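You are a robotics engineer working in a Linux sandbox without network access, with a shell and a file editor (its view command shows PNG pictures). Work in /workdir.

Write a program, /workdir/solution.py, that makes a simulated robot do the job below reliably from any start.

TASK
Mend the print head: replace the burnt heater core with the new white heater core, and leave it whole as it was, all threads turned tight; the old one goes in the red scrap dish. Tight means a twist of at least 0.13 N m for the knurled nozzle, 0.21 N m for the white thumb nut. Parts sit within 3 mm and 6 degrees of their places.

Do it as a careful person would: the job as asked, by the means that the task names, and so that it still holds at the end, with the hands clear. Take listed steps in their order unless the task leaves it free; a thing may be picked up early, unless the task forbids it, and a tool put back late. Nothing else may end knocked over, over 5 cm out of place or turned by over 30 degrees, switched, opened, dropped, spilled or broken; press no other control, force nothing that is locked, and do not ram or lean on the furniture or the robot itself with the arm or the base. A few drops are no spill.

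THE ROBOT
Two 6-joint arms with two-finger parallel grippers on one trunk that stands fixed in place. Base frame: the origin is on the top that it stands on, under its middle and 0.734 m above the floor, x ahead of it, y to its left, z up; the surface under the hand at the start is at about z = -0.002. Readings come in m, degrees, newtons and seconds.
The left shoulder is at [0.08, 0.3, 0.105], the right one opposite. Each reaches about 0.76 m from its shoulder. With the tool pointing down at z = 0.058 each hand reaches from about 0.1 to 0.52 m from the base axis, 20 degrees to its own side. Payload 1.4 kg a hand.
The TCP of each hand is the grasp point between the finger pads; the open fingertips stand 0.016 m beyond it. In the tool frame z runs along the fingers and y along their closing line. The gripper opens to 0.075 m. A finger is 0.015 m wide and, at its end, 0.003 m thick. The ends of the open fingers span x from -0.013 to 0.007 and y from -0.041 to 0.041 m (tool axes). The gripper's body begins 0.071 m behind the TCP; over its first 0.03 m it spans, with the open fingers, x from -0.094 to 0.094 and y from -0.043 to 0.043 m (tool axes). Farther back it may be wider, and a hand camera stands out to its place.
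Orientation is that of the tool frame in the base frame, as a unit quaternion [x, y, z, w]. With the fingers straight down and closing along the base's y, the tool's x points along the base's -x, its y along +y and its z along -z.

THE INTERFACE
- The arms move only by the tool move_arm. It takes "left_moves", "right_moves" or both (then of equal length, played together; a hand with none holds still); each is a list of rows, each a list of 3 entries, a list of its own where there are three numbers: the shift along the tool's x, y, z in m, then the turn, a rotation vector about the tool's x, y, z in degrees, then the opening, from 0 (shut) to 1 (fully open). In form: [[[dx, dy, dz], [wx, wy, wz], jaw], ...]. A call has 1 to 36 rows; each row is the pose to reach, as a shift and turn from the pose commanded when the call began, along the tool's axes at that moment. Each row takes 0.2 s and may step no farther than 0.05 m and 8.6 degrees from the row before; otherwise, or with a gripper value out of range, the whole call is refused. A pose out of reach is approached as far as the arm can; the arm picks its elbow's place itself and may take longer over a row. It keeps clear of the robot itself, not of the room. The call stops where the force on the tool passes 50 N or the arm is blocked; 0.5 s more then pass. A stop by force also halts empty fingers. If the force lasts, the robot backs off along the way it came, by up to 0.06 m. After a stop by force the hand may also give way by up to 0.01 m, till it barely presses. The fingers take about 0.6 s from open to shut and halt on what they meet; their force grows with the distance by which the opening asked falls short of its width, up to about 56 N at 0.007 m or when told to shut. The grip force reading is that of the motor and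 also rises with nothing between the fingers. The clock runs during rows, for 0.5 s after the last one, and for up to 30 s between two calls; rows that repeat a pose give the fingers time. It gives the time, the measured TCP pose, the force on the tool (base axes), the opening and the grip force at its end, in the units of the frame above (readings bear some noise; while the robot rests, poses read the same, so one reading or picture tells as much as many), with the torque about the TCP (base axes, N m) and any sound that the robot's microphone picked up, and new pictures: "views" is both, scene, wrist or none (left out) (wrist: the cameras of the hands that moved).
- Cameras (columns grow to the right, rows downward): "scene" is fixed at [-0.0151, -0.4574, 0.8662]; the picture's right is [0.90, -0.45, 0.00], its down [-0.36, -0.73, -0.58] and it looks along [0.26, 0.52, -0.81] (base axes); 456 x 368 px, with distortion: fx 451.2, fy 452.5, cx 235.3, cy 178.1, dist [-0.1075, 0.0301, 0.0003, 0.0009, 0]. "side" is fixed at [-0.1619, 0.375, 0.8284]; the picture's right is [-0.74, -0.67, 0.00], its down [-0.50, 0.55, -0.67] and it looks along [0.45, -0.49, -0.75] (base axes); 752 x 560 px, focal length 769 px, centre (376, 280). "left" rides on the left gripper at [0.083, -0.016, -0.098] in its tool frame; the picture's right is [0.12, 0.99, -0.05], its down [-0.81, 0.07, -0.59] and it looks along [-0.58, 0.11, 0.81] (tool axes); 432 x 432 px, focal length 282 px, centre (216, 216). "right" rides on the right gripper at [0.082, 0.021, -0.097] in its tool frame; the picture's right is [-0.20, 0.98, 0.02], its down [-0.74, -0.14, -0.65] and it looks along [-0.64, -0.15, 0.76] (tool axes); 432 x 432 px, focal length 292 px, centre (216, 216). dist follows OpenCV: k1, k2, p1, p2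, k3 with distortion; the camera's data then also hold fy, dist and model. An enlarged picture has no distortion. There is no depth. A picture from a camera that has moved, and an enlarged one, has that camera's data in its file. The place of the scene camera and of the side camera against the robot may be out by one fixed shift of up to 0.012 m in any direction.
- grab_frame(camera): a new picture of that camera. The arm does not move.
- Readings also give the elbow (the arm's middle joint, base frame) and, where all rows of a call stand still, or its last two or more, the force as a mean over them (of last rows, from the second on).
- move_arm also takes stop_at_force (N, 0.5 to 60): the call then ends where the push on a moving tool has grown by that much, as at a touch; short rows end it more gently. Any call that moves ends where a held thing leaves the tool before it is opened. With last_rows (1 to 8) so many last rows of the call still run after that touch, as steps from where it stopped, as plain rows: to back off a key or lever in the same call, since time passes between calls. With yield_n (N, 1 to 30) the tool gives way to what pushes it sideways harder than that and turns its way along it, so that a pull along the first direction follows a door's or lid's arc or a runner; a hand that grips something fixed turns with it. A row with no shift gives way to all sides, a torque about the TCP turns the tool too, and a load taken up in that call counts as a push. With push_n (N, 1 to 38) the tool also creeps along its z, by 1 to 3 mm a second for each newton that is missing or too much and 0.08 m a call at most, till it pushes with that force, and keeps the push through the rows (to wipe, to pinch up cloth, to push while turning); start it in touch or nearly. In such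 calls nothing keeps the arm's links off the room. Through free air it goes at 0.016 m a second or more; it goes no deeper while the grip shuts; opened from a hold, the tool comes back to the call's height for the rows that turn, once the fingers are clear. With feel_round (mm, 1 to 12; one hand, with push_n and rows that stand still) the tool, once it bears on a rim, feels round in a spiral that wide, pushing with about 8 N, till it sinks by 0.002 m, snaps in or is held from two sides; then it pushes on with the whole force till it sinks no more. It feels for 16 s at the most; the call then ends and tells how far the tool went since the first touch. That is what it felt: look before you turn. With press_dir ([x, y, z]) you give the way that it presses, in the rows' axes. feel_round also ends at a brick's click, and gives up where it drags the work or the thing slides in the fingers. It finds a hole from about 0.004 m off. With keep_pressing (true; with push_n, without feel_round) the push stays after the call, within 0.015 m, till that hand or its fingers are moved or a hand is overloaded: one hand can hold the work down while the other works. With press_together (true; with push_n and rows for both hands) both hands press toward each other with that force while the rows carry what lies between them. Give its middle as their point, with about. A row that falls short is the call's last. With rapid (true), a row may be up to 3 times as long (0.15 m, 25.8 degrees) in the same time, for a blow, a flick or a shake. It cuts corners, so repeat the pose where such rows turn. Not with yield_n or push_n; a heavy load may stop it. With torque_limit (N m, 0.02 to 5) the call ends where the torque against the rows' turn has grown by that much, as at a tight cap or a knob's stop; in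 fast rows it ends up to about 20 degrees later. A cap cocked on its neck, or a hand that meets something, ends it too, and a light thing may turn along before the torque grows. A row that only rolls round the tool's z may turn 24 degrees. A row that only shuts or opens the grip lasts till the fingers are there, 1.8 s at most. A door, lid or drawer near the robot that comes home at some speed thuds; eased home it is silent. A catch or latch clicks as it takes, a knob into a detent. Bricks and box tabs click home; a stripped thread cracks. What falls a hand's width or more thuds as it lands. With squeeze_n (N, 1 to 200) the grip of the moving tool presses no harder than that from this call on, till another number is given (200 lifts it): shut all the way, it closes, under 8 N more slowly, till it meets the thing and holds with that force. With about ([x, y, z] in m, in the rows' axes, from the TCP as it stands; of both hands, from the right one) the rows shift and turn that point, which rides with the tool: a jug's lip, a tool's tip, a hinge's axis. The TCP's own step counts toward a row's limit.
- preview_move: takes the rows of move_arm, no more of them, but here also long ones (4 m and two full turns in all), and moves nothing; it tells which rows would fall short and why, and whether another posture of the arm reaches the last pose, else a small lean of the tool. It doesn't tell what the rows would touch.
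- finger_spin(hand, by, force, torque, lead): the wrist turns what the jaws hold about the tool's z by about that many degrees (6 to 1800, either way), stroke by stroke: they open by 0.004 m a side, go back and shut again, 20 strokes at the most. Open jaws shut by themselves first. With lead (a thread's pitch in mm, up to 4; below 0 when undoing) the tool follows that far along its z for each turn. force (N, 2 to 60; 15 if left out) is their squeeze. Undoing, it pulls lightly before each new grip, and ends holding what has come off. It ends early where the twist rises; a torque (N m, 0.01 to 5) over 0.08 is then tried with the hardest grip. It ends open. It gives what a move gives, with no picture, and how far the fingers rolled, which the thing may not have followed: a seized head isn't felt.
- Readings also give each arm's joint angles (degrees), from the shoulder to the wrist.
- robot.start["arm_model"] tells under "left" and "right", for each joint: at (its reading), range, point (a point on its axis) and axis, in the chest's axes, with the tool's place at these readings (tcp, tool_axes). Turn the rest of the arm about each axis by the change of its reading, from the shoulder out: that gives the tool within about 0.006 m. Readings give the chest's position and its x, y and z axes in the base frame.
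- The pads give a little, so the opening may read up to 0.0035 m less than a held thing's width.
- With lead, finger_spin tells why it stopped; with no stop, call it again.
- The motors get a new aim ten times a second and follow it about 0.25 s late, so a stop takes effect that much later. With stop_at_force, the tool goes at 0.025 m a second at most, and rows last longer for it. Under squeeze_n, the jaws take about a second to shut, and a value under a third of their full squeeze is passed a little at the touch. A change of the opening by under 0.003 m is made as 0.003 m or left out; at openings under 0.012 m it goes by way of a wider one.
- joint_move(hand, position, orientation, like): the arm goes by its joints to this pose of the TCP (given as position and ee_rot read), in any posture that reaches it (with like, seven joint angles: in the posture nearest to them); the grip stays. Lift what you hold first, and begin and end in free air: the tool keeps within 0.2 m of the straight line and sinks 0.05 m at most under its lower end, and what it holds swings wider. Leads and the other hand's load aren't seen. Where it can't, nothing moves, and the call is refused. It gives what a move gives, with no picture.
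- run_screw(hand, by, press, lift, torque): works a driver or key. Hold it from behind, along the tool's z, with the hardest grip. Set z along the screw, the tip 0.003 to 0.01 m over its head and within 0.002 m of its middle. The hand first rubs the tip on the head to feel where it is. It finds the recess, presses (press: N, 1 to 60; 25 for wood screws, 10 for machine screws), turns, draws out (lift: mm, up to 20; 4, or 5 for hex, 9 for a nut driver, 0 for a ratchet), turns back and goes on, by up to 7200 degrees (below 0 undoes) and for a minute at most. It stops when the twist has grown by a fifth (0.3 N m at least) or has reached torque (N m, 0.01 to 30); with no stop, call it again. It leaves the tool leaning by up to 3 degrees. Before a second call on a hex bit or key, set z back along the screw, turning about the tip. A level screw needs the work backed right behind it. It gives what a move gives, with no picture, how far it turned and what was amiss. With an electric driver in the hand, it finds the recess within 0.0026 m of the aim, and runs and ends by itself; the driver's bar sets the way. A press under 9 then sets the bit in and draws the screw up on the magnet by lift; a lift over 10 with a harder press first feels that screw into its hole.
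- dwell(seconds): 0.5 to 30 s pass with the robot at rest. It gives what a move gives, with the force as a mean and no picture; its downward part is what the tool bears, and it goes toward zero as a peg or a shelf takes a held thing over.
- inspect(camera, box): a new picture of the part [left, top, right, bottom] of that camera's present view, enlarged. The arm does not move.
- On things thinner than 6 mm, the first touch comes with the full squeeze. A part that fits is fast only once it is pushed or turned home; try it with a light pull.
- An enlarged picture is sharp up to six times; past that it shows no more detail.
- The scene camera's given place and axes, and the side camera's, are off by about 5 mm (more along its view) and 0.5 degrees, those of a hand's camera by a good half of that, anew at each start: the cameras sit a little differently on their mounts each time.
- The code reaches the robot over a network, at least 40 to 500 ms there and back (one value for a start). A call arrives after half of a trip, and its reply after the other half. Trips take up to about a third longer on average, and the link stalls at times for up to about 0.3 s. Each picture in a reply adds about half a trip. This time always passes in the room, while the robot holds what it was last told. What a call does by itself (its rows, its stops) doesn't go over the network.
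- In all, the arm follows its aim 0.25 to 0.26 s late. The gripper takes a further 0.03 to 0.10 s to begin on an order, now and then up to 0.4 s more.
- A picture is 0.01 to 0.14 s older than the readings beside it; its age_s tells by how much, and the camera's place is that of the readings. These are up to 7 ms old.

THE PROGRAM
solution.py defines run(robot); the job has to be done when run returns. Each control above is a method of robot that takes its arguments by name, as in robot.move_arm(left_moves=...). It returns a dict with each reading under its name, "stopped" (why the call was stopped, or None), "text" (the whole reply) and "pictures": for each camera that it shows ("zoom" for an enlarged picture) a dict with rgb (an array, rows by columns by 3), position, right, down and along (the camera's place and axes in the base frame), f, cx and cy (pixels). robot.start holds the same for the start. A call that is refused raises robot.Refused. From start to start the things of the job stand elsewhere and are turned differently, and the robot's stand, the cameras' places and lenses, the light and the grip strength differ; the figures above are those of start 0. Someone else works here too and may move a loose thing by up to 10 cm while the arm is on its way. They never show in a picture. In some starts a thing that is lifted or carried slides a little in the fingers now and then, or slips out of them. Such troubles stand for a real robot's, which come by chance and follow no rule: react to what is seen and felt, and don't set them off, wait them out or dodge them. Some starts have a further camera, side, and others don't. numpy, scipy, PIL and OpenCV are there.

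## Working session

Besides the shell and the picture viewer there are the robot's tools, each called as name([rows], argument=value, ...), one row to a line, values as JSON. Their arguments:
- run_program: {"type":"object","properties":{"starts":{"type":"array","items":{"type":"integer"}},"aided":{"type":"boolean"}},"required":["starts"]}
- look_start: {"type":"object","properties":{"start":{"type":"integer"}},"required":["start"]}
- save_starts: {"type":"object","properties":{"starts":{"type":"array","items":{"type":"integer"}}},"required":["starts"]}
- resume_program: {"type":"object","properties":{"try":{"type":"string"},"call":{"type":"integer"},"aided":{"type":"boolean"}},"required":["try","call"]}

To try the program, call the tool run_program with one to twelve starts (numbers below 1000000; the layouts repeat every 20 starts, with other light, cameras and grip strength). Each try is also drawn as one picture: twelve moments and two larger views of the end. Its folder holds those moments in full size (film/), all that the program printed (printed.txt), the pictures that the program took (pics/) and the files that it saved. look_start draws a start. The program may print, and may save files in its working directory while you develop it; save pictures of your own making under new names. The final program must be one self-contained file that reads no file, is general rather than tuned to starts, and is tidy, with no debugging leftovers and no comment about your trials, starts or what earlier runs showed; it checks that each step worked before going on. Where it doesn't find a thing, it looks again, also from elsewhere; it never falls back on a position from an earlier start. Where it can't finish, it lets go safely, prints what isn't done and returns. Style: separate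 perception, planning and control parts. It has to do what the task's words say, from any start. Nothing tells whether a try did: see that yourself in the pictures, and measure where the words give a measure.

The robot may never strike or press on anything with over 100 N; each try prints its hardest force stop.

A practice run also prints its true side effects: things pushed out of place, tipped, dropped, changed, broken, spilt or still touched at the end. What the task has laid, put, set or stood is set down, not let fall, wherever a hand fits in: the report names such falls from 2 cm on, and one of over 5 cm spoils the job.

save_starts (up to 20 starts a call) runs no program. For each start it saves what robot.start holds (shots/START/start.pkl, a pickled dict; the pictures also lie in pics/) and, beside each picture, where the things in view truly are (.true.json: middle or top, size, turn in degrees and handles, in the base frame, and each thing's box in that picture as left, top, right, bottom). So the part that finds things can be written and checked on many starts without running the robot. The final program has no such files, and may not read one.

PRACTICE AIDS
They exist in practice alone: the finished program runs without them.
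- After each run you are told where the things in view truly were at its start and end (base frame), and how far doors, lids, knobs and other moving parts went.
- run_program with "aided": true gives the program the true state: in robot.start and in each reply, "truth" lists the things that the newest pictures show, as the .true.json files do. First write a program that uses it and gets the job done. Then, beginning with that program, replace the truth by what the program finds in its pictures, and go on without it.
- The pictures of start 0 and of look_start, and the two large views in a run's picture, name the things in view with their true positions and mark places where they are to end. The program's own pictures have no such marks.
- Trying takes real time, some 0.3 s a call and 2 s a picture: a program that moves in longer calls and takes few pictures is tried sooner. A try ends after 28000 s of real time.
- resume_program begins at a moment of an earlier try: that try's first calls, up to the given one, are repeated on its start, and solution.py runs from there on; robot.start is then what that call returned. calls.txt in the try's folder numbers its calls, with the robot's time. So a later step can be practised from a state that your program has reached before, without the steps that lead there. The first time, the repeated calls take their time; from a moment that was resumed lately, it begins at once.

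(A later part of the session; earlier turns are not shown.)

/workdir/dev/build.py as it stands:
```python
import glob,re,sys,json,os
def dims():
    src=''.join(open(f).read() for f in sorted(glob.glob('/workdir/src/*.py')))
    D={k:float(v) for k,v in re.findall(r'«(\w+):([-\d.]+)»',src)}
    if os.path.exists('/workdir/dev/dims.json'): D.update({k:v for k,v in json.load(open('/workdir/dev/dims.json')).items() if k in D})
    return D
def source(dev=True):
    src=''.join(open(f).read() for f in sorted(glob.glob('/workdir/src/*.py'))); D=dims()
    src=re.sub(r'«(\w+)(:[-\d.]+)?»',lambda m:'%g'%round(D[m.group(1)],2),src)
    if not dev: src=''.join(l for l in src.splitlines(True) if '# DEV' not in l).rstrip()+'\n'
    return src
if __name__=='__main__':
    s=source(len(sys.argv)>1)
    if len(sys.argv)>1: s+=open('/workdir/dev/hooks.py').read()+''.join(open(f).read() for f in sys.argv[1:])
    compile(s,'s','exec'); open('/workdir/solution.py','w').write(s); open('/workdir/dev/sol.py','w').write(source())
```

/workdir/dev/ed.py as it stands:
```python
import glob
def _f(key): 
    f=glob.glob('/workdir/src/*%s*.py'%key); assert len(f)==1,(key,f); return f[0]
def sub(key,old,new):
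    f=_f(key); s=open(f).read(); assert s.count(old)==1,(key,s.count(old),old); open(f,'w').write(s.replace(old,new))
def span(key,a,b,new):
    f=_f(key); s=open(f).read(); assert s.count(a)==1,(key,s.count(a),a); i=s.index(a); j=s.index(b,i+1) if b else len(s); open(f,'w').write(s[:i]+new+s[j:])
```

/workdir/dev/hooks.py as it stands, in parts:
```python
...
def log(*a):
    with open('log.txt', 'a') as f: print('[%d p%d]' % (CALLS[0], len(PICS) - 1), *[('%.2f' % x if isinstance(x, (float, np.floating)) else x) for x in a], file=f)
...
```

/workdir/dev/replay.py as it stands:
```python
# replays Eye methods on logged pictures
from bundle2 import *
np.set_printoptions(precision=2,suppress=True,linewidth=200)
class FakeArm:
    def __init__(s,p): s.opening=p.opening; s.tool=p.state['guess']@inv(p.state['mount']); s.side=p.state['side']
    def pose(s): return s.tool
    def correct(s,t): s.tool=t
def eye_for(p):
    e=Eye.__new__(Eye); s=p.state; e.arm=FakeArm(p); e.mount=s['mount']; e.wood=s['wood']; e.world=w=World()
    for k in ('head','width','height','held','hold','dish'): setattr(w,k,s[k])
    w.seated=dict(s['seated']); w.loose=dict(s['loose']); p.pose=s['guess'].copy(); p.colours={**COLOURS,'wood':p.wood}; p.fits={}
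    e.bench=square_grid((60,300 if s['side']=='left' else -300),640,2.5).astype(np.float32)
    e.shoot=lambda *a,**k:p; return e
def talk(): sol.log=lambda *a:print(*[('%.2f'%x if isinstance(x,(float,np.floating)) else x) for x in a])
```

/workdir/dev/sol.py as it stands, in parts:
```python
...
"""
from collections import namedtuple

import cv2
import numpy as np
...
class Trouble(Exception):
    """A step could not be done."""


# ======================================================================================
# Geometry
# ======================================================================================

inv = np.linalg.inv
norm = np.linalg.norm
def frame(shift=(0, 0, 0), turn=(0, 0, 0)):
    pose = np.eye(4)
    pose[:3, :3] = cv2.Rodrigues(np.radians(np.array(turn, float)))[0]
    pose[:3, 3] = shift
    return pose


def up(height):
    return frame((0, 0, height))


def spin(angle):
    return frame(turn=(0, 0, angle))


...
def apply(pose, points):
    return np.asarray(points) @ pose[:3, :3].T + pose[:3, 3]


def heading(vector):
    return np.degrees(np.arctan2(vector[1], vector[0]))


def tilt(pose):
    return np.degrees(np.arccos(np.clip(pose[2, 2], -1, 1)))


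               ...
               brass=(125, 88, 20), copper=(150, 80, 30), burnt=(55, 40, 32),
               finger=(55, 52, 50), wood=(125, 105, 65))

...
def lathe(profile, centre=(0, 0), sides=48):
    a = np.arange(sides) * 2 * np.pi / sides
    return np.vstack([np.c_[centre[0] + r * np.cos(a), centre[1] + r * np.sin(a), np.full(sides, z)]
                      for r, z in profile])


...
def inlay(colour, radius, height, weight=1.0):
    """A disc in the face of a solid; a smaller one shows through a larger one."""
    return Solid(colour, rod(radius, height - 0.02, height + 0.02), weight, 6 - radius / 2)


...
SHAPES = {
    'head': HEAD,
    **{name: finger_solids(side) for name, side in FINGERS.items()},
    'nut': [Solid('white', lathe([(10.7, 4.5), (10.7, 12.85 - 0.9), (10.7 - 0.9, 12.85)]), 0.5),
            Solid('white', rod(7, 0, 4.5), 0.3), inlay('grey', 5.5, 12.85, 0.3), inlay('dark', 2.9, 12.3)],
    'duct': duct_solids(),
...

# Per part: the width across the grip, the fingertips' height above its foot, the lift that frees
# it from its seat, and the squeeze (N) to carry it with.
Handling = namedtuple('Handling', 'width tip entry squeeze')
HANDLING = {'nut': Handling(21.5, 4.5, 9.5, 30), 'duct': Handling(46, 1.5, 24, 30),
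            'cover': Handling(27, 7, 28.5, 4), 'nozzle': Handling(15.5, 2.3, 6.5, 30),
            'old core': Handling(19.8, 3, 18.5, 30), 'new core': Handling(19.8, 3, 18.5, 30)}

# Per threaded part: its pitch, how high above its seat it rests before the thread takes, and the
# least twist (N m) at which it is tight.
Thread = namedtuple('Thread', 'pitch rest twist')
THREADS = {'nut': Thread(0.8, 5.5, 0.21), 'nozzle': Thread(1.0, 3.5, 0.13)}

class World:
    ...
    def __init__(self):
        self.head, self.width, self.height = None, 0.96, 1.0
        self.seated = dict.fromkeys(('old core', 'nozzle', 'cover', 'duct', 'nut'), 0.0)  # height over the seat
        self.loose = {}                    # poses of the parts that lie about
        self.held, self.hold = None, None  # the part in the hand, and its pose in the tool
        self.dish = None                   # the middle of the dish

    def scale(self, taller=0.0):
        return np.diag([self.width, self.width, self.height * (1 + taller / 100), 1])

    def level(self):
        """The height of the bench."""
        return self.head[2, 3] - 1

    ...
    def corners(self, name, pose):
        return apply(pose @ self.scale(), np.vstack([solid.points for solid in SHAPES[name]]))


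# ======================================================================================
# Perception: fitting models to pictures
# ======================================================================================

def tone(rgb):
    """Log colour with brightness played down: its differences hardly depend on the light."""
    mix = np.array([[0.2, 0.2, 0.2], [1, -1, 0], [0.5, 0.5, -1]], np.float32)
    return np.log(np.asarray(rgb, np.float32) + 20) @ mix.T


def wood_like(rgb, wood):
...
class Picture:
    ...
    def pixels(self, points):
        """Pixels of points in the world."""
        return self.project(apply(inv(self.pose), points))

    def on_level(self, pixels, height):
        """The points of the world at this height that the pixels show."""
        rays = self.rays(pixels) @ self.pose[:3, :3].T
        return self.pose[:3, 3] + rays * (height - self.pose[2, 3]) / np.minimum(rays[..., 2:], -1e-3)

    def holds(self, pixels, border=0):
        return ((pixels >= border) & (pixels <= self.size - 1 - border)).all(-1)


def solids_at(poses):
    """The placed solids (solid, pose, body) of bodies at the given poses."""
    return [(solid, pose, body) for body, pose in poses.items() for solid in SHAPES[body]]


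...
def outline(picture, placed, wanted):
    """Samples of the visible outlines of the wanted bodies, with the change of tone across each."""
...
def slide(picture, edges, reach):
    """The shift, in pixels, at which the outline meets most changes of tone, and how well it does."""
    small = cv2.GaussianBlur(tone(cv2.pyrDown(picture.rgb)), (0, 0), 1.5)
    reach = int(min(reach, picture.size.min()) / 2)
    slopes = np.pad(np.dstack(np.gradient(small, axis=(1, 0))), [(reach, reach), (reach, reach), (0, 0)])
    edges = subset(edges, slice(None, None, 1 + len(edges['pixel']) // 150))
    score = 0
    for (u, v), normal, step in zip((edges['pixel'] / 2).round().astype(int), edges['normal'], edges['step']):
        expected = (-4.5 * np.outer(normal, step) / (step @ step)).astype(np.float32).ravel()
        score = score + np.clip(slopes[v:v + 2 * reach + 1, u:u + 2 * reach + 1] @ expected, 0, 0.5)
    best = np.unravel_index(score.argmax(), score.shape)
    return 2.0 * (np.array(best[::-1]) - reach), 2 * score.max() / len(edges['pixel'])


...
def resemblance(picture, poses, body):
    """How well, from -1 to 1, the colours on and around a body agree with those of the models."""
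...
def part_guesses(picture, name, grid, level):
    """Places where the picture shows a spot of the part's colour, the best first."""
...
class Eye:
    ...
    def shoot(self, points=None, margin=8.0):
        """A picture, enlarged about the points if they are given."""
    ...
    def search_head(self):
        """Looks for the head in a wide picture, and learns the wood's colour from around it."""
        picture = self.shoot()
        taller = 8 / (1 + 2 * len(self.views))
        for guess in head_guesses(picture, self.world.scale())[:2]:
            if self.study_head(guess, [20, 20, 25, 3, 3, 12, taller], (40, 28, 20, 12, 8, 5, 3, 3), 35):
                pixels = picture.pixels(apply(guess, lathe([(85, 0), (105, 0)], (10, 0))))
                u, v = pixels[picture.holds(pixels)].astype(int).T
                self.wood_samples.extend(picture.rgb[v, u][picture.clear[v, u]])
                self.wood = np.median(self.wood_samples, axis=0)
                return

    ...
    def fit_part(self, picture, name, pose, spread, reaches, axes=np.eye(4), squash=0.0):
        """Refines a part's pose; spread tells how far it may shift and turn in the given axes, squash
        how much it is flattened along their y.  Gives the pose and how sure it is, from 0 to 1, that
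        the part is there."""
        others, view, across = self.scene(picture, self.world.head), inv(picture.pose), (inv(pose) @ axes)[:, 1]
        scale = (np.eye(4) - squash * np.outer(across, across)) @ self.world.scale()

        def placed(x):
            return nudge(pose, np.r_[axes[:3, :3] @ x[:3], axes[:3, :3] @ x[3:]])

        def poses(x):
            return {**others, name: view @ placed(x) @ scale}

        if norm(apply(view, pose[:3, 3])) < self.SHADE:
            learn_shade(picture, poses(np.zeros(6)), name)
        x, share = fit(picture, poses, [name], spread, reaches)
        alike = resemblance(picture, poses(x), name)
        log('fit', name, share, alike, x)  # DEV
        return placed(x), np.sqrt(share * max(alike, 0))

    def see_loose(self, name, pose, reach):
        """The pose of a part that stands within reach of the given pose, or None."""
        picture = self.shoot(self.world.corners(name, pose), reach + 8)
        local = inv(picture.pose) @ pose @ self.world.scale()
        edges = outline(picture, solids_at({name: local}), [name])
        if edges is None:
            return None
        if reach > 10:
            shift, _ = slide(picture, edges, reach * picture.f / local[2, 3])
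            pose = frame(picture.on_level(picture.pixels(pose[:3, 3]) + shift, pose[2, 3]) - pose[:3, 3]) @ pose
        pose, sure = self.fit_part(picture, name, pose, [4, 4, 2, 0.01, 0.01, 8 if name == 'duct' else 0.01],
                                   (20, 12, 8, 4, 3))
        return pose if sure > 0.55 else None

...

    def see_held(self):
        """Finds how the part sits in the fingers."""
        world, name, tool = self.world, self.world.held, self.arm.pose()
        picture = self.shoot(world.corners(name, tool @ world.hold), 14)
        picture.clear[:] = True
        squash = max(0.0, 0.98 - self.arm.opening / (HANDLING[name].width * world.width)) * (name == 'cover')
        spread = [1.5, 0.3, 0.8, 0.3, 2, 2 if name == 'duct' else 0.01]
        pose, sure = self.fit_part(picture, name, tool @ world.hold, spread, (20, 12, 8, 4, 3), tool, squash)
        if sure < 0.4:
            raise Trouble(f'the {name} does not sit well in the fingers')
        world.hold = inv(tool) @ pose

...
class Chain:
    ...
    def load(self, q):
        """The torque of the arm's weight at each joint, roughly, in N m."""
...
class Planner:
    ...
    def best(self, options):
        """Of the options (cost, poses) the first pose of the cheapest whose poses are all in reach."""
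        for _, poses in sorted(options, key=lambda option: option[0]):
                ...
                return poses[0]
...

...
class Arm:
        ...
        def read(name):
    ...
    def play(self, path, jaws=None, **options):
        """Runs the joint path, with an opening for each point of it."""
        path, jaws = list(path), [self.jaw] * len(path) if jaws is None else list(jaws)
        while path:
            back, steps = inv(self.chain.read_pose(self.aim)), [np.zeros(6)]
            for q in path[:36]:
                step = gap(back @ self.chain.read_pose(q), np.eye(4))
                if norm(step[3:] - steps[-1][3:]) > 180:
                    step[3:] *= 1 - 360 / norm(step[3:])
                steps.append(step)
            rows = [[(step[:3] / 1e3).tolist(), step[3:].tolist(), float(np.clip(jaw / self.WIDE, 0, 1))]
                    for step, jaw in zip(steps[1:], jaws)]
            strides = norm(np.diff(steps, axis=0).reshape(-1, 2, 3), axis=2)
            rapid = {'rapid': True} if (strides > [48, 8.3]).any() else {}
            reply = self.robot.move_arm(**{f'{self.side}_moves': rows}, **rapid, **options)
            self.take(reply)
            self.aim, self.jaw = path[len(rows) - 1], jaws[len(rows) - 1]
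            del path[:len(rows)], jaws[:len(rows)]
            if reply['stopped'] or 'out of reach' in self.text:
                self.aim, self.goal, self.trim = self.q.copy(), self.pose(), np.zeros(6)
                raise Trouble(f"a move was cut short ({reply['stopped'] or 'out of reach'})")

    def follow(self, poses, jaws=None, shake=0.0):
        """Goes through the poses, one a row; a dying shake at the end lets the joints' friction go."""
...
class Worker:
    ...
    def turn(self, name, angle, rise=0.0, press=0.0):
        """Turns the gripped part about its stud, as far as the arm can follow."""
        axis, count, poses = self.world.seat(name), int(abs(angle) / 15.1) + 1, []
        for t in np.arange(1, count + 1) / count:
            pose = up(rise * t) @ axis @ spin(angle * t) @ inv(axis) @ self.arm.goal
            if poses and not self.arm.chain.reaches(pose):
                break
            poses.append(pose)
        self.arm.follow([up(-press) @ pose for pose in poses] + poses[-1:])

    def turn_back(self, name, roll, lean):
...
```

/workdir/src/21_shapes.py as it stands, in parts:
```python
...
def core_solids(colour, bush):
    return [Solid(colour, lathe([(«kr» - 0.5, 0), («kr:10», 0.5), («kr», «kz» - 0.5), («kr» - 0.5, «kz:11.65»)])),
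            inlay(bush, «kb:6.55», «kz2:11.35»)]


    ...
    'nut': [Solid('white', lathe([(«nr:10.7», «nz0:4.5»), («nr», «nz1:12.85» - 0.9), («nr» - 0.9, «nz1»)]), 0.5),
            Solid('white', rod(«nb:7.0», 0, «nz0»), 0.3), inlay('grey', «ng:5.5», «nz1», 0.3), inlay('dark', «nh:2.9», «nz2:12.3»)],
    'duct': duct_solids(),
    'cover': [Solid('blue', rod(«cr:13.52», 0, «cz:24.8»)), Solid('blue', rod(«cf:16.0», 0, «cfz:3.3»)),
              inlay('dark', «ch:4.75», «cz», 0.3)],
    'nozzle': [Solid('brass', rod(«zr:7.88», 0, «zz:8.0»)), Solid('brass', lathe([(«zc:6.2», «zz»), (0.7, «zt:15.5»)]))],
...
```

View /workdir/pics/a.png

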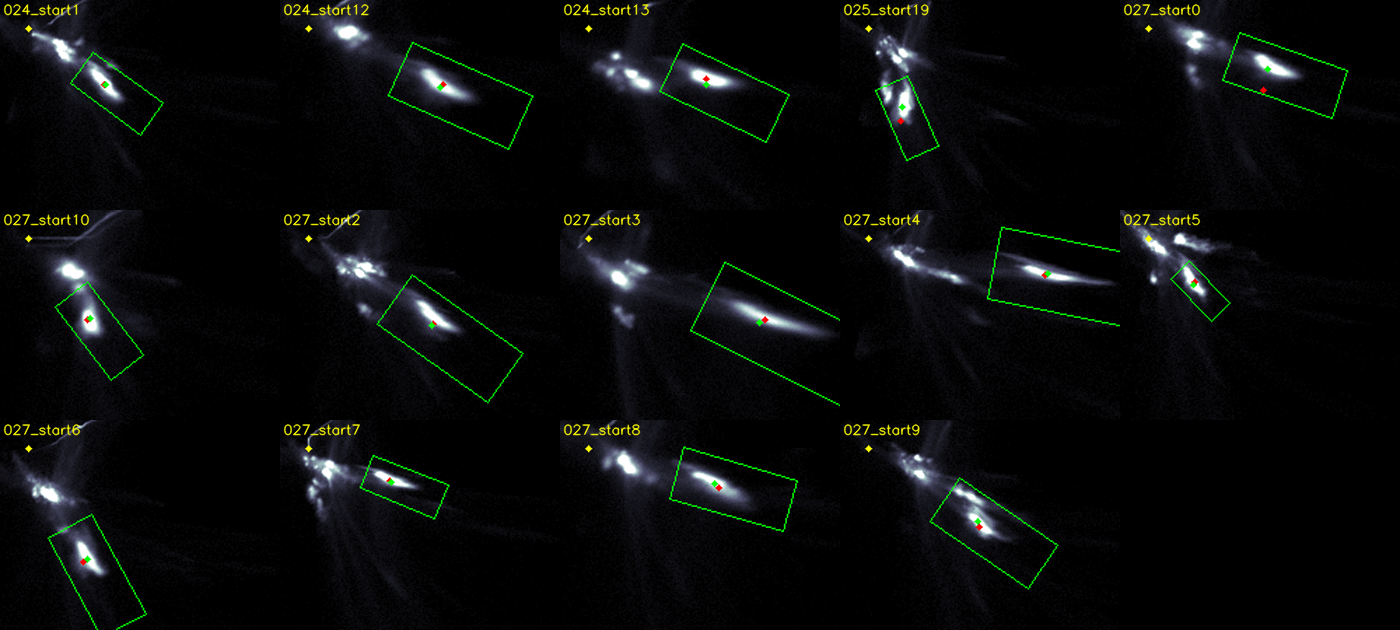

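```bash
cd /workdir && cp -r src old/src_v2 && cd dev && python3 - <<'E'
from ed import *
# wood
sub('38_','''                pixels = picture.pixels(apply(guess, lathe([(85, 0), (105, 0)], (10, 0))))
                u, v = pixels[picture.holds(pixels)].astype(int).T
                self.wood_samples.extend(picture.rgb[v, u][picture.clear[v, u]])
                self.wood = np.median(self.wood_samples, axis=0)
''','''                pixels = picture.pixels(apply(guess, lathe([(100, 0), (135, 0), (170, 0)], (10, 0))))
                u, v = pixels[picture.holds(pixels)].astype(int).T
                self.wood_samples.extend(picture.rgb[v, u][picture.clear[v, u]] + 1.0)
                sums = np.sum(self.wood_samples, axis=1, keepdims=True)
                self.wood = np.median(self.wood_samples / sums, axis=0) * np.median(sums)
''')
# slip exception
sub('10_','''    """A step could not be done."""
''','''    """A step could not be done."""


class Slip(Trouble):
    """The fingers lost touch with what they gripped."""
''')
sub('50_','''                raise Trouble(f"a move was cut short ({reply['stopped'] or 'out of reach'})")''','''                kind = Slip if 'left the tool' in self.text else Trouble
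                raise kind(f"a move was cut short ({reply['stopped'] or 'out of reach'})")''')
sub('10_','from collections import namedtuple\n','from collections import namedtuple\nfrom contextlib import suppress\n')
sub('60_','''        self.arm.follow([up(-press) @ pose for pose in poses] + poses[-1:])
''','''        with suppress(Slip):
            self.arm.follow([up(-press) @ pose for pose in poses] + poses[-1:])
''')
sub('60_','''"""Turns the gripped part about its stud, as far as the arm can follow."""''','''"""Turns the gripped part about its stud, as far as the arm can follow and the fingers hold."""''')
# undersides
sub('21_',"inlay(bush, «kb:6.55», «kz2:11.35»)]","inlay(bush, «kb:6.55», «kz2:11.35»), inlay(bush, «kb», 0.3)]")
sub('21_',"inlay('grey', «ng:5.5», «nz1», 0.3), inlay('dark', «nh:2.9», «nz2:12.3»)],","inlay('grey', «ng:5.5», «nz1», 0.3), inlay('dark', «nh:2.9», «nz2:12.3»),\n            inlay('grey', «ng», 0, 0.3), inlay('dark', «nh», 0)],")
sub('21_',"inlay('dark', «ch:4.75», «cz», 0.3)]","inlay('dark', «ch:4.75», «cz», 0.3), inlay('navy', 10.5, 0, 0.3)]")
sub('20_',"finger=(55, 52, 50), wood","navy=(15, 28, 70), finger=(55, 52, 50), wood")
span('25_','# Per part: the width','# Per threaded','''# Per part: the width across the grip, the fingertips' height above its foot, the lift that frees
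# it from its seat, the squeeze (N) to carry it with, and the tilts at which it can come to rest.
Handling = namedtuple('Handling', 'width tip entry squeeze tilts')
HANDLING = {'nut': Handling(21.5, 4.5, 9.5, 30, (0, 50, 90, 180)),
            'duct': Handling(46, 1.5, 24, 30, (0, 180)),
            'cover': Handling(27, 7, 28.5, 4, (0, 96, 180)),
            'nozzle': Handling(15.5, 2.3, 6.5, 30, (0, 90)),
            'old core': Handling(19.8, 3, 18.5, 30, (0, 90)),
            'new core': Handling(19.8, 3, 18.5, 30, (0, 90))}

''')
sub('25_','''        self.held, self.hold''','''        self.lost = {}                     # where the parts that went missing were last
        self.held, self.hold''')
sub('25_','''np.vstack([solid.points for solid in SHAPES[name]]))
''','''np.vstack([solid.points for solid in SHAPES[name]]))

    def middle(self, name, pose):
        corners = self.corners(name, pose)
        return (corners.min(0) + corners.max(0)) / 2

    def resting_poses(self, name, place):
        """All the ways in which the part may lie on the bench with its middle over the place."""
        poses = [spin(yaw) @ frame(turn=(0, slant, 0)) for slant in HANDLING[name].tilts
                 for yaw in range(0, 360, 15 if name == 'duct' or slant % 180 else 360)]
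        return [frame((*(place[:2] - self.middle(name, pose)[:2]), self.level() - self.corners(name, pose)[:, 2].min()))
                @ pose for pose in poses]
''')
span('38_','    def see_loose','    def see_held','''    def see_loose(self, name, poses, reach):
        """Looks for a part within reach of any of the poses; gives its pose and how sure that is."""
        world, guesses = self.world, []
        picture = self.shoot(world.corners(name, poses[0]), reach + 8)
        view = inv(picture.pose)
        for pose in poses:
            edges = outline(picture, solids_at({name: view @ pose @ world.scale()}), [name])
            if edges is not None and reach > 10:
                shift = slide(picture, edges, reach * picture.f / (view @ pose)[2, 3])
                pose = frame(picture.on_level(picture.pixels(pose[:3, 3]) + shift, pose[2, 3]) - pose[:3, 3]) @ pose
            guesses.append((resemblance(picture, {name: view @ pose @ world.scale()}, name), pose))
        best_of_tilt = {round(tilt(pose)): pose for _, pose in sorted(guesses, key=lambda guess: guess[0])}
        fits = [self.fit_part(picture, name, pose, [4, 4, 2, 0.01, 0.01, 8 if name == 'duct' or slant % 180 else 0.01],
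                              (20, 12, 8, 4, 3)) for slant, pose in best_of_tilt.items()]
        return max(fits, key=lambda found: found[1])

    def search_part(self, picture, name):
        """Looks closer at the spots of a wide picture that might be the part; True if one is."""
        world = self.world
        for place in part_guesses(picture, name, self.bench, world.level())[:3]:
            log('guess', place)  # DEV
            if all(norm(place - world.middle(*other)[:2]) > 15 for other in world.loose.values() and world.loose.items()):
                pose, sure = self.see_loose(name, world.resting_poses(name, place), 25)
                if sure > 0.62:
                    world.loose[name] = pose
                    return True
        return False

'''.replace("world.loose.values() and ",""))
sub('30_','''meets most changes of tone, and how well it does."""''','''meets most changes of tone."""''')
sub('30_',"    return 2.0 * (np.array(best[::-1]) - reach), 2 * score.max() / len(edges['pixel'])","    return 2.0 * (np.array(best[::-1]) - reach)")
sub('38_',"log('fit', name, share, alike, x)","log('fit', name, share, alike, x, round(tilt(pose)))")
E
python3 build.py full.py; cat > t12.py <<'E'
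from replay import *
import time
lines=[]; sol.log=lambda *a:lines.append('%d:%.2f/%.2f'%(a[-1],a[2],a[3])) if a[0]=='fit' else None
for r in sys.argv[1:]:
    L=load(r); T=open('/workdir/runs/%s/log.txt'%r).read().split('\n'); n=0
    for k,l in enumerate(T):
        if '] guess' in l and '] fit' in T[k+1] and n<9:
            place=np.array([float(v) for v in l.split('[')[2].split(']')[0].split()]); m=re.match(r'\[\d+ p(\d+)\] fit (\D+) ',T[k+1]); i=int(m[1]); e=eye_for(L[i]); n+=1
            del lines[:]; t=time.time(); pose,sure=e.see_loose(m[2],e.world.resting_poses(m[2],place),25); print(r[4:],i,m[2],place,'%.2f yaw %d'%(sure,heading(pose[:3,0])),lines,'%.1fs'%(time.time()-t))
E
python3 t12.py 027_start{0,2,3,4,5,6,7,8,9,10}
```

```text
start0 19 new core [ 530.  -392.5] 0.39 yaw -134 ['90:0.38/0.39', '0:0.19/0.36'] 0.2s
start0 20 new core [ 675.  -367.5] 0.29 yaw -120 ['90:0.46/0.18', '0:0.35/0.12'] 0.2s
start0 21 new core [ 405. -215.] 0.46 yaw -91 ['0:0.15/0.11', '90:0.48/0.43'] 0.2s
start0 23 new core [ 667.5 -382.5] 0.29 yaw -138 ['90:0.38/0.22', '0:0.33/0.16'] 0.2s
start0 24 new core [ 542.5 -392.5] 0.34 yaw -132 ['90:0.39/0.29', '0:0.30/0.10'] 0.2s
start0 25 new core [387.5  75. ] 0.29 yaw 2 ['90:0.37/0.22', '0:0.20/0.15'] 0.2s
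start0 27 new core [390.  212.5] 0.28 yaw 134 ['0:0.23/0.06', '90:0.24/0.34'] 0.2s
start0 28 new core [390. 135.] 0.32 yaw -55 ['0:0.31/0.07', '90:0.25/0.41'] 0.2s
start0 29 new core [457.5 330. ] 0.20 yaw 138 ['0:0.16/0.08', '90:0.17/0.24'] 0.2s
start2 20 new core [ 700. -925.] 0.46 yaw -149 ['90:0.42/0.50', '0:0.27/0.36'] 0.2s
start2 21 new core [ 490.  -387.5] 0.31 yaw -135 ['0:0.23/0.19', '90:0.26/0.37'] 0.2s
start2 22 new core [ 700. -460.] 0.33 yaw -21 ['0:0.24/0.12', '90:0.29/0.37'] 0.2s
start2 24 new core [475. 155.] 0.22 yaw -64 ['90:0.16/0.30', '0:0.17/0.17'] 0.2s
start2 25 new core [435.   37.5] 0.34 yaw 87 ['0:0.27/0.17', '90:0.27/0.43'] 0.2s
start2 26 new core [167.5 -47.5] 0.00 yaw 0 ['0:0.84/-1.00', '90:0.33/-1.00'] 0.2s
start2 28 new core [157.5 -42.5] 0.89 yaw 0 ['90:0.54/0.07', '0:1.00/0.80'] 0.2s
start3 19 new core [ 370. -105.] 0.91 yaw 0 ['90:0.42/0.14', '0:1.00/0.83'] 0.2s
start4 20 new core [462.5 295. ] 0.90 yaw 0 ['90:0.51/0.16', '0:1.00/0.80'] 0.2s
start5 17 new core [ 257.5 -210. ] 0.86 yaw 0 ['90:0.35/0.02', '0:1.00/0.74'] 0.2s
start6 18 new core [ 490. -475.] 0.40 yaw 37 ['0:0.33/0.15', '90:0.41/0.38'] 0.2s
start6 19 new core [ 375. -280.] 0.28 yaw 54 ['90:0.23/0.35', '0:0.28/0.16'] 0.2s
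start6 20 new core [ 387.5 -112.5] 0.28 yaw 99 ['90:0.39/0.21', '0:0.11/0.11'] 0.2s
start6 22 new core [292.5  50. ] 0.89 yaw 0 ['90:0.50/0.03', '0:0.99/0.81'] 0.2s
start6 114 duct [  72.5 -387.5] 0.14 yaw 150 ['180:0.06/0.33', '0:0.06/0.34'] 0.7s
start6 115 duct [ 700. -445.] 0.25 yaw -84 ['0:0.13/0.36', '180:0.17/0.36'] 0.7s
start6 116 duct [  82.5 -267.5] 0.16 yaw -76 ['180:0.07/0.37', '0:0.04/0.38'] 0.7s
start6 118 duct [157.5  -7.5] 0.72 yaw -87 ['0:0.63/0.81', '180:0.48/0.76'] 0.7s
start6 131 duct [  72.5 -385. ] 0.17 yaw 176 ['180:0.06/0.32', '0:0.09/0.32'] 0.7s
start7 17 new core [442.5 305. ] 0.82 yaw 0 ['90:0.45/0.05', '0:0.86/0.79'] 0.2s
start8 17 new core [ 402.5 -342.5] 0.28 yaw -110 ['0:0.16/0.03', '90:0.25/0.33'] 0.2s
start8 18 new core [ 405. -210.] 0.20 yaw -147 ['90:0.17/0.23', '0:0.14/0.27'] 0.2s
start8 19 new core [ 402.5 -272.5] 0.22 yaw -116 ['90:0.16/0.30', '0:0.18/0.23'] 0.2s
start8 21 new core [ 345.  -112.5] 0.90 yaw 0 ['90:0.33/0.01', '0:0.96/0.84'] 0.2s
start9 18 new core [387.5 195. ] 0.78 yaw 0 ['90:0.45/0.17', '0:0.85/0.72'] 0.2s
start10 15 new core [287.5 557.5] 0.79 yaw 0 ['90:0.43/0.02', '0:0.83/0.75'] 0.2s
start10 115 nut [215. 440.] 0.82 yaw 0 ['90:0.64/0.31', '50:0.70/0.71', '180:0.81/0.67', '0:0.92/0.73'] 0.5s
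start10 126 nut [215. 440.] 0.79 yaw 0 ['90:0.53/0.33', '50:0.64/0.67', '180:0.79/0.65', '0:0.88/0.71'] 0.4s
start10 137 nut [217.5 440. ] 0.81 yaw 0 ['90:0.61/0.31', '50:0.71/0.70', '180:0.81/0.64', '0:0.90/0.73'] 0.4s
start10 148 nut [215. 440.] 0.80 yaw 0 ['90:0.59/0.33', '50:0.72/0.69', '180:0.79/0.65', '0:0.90/0.71'] 0.4s
```

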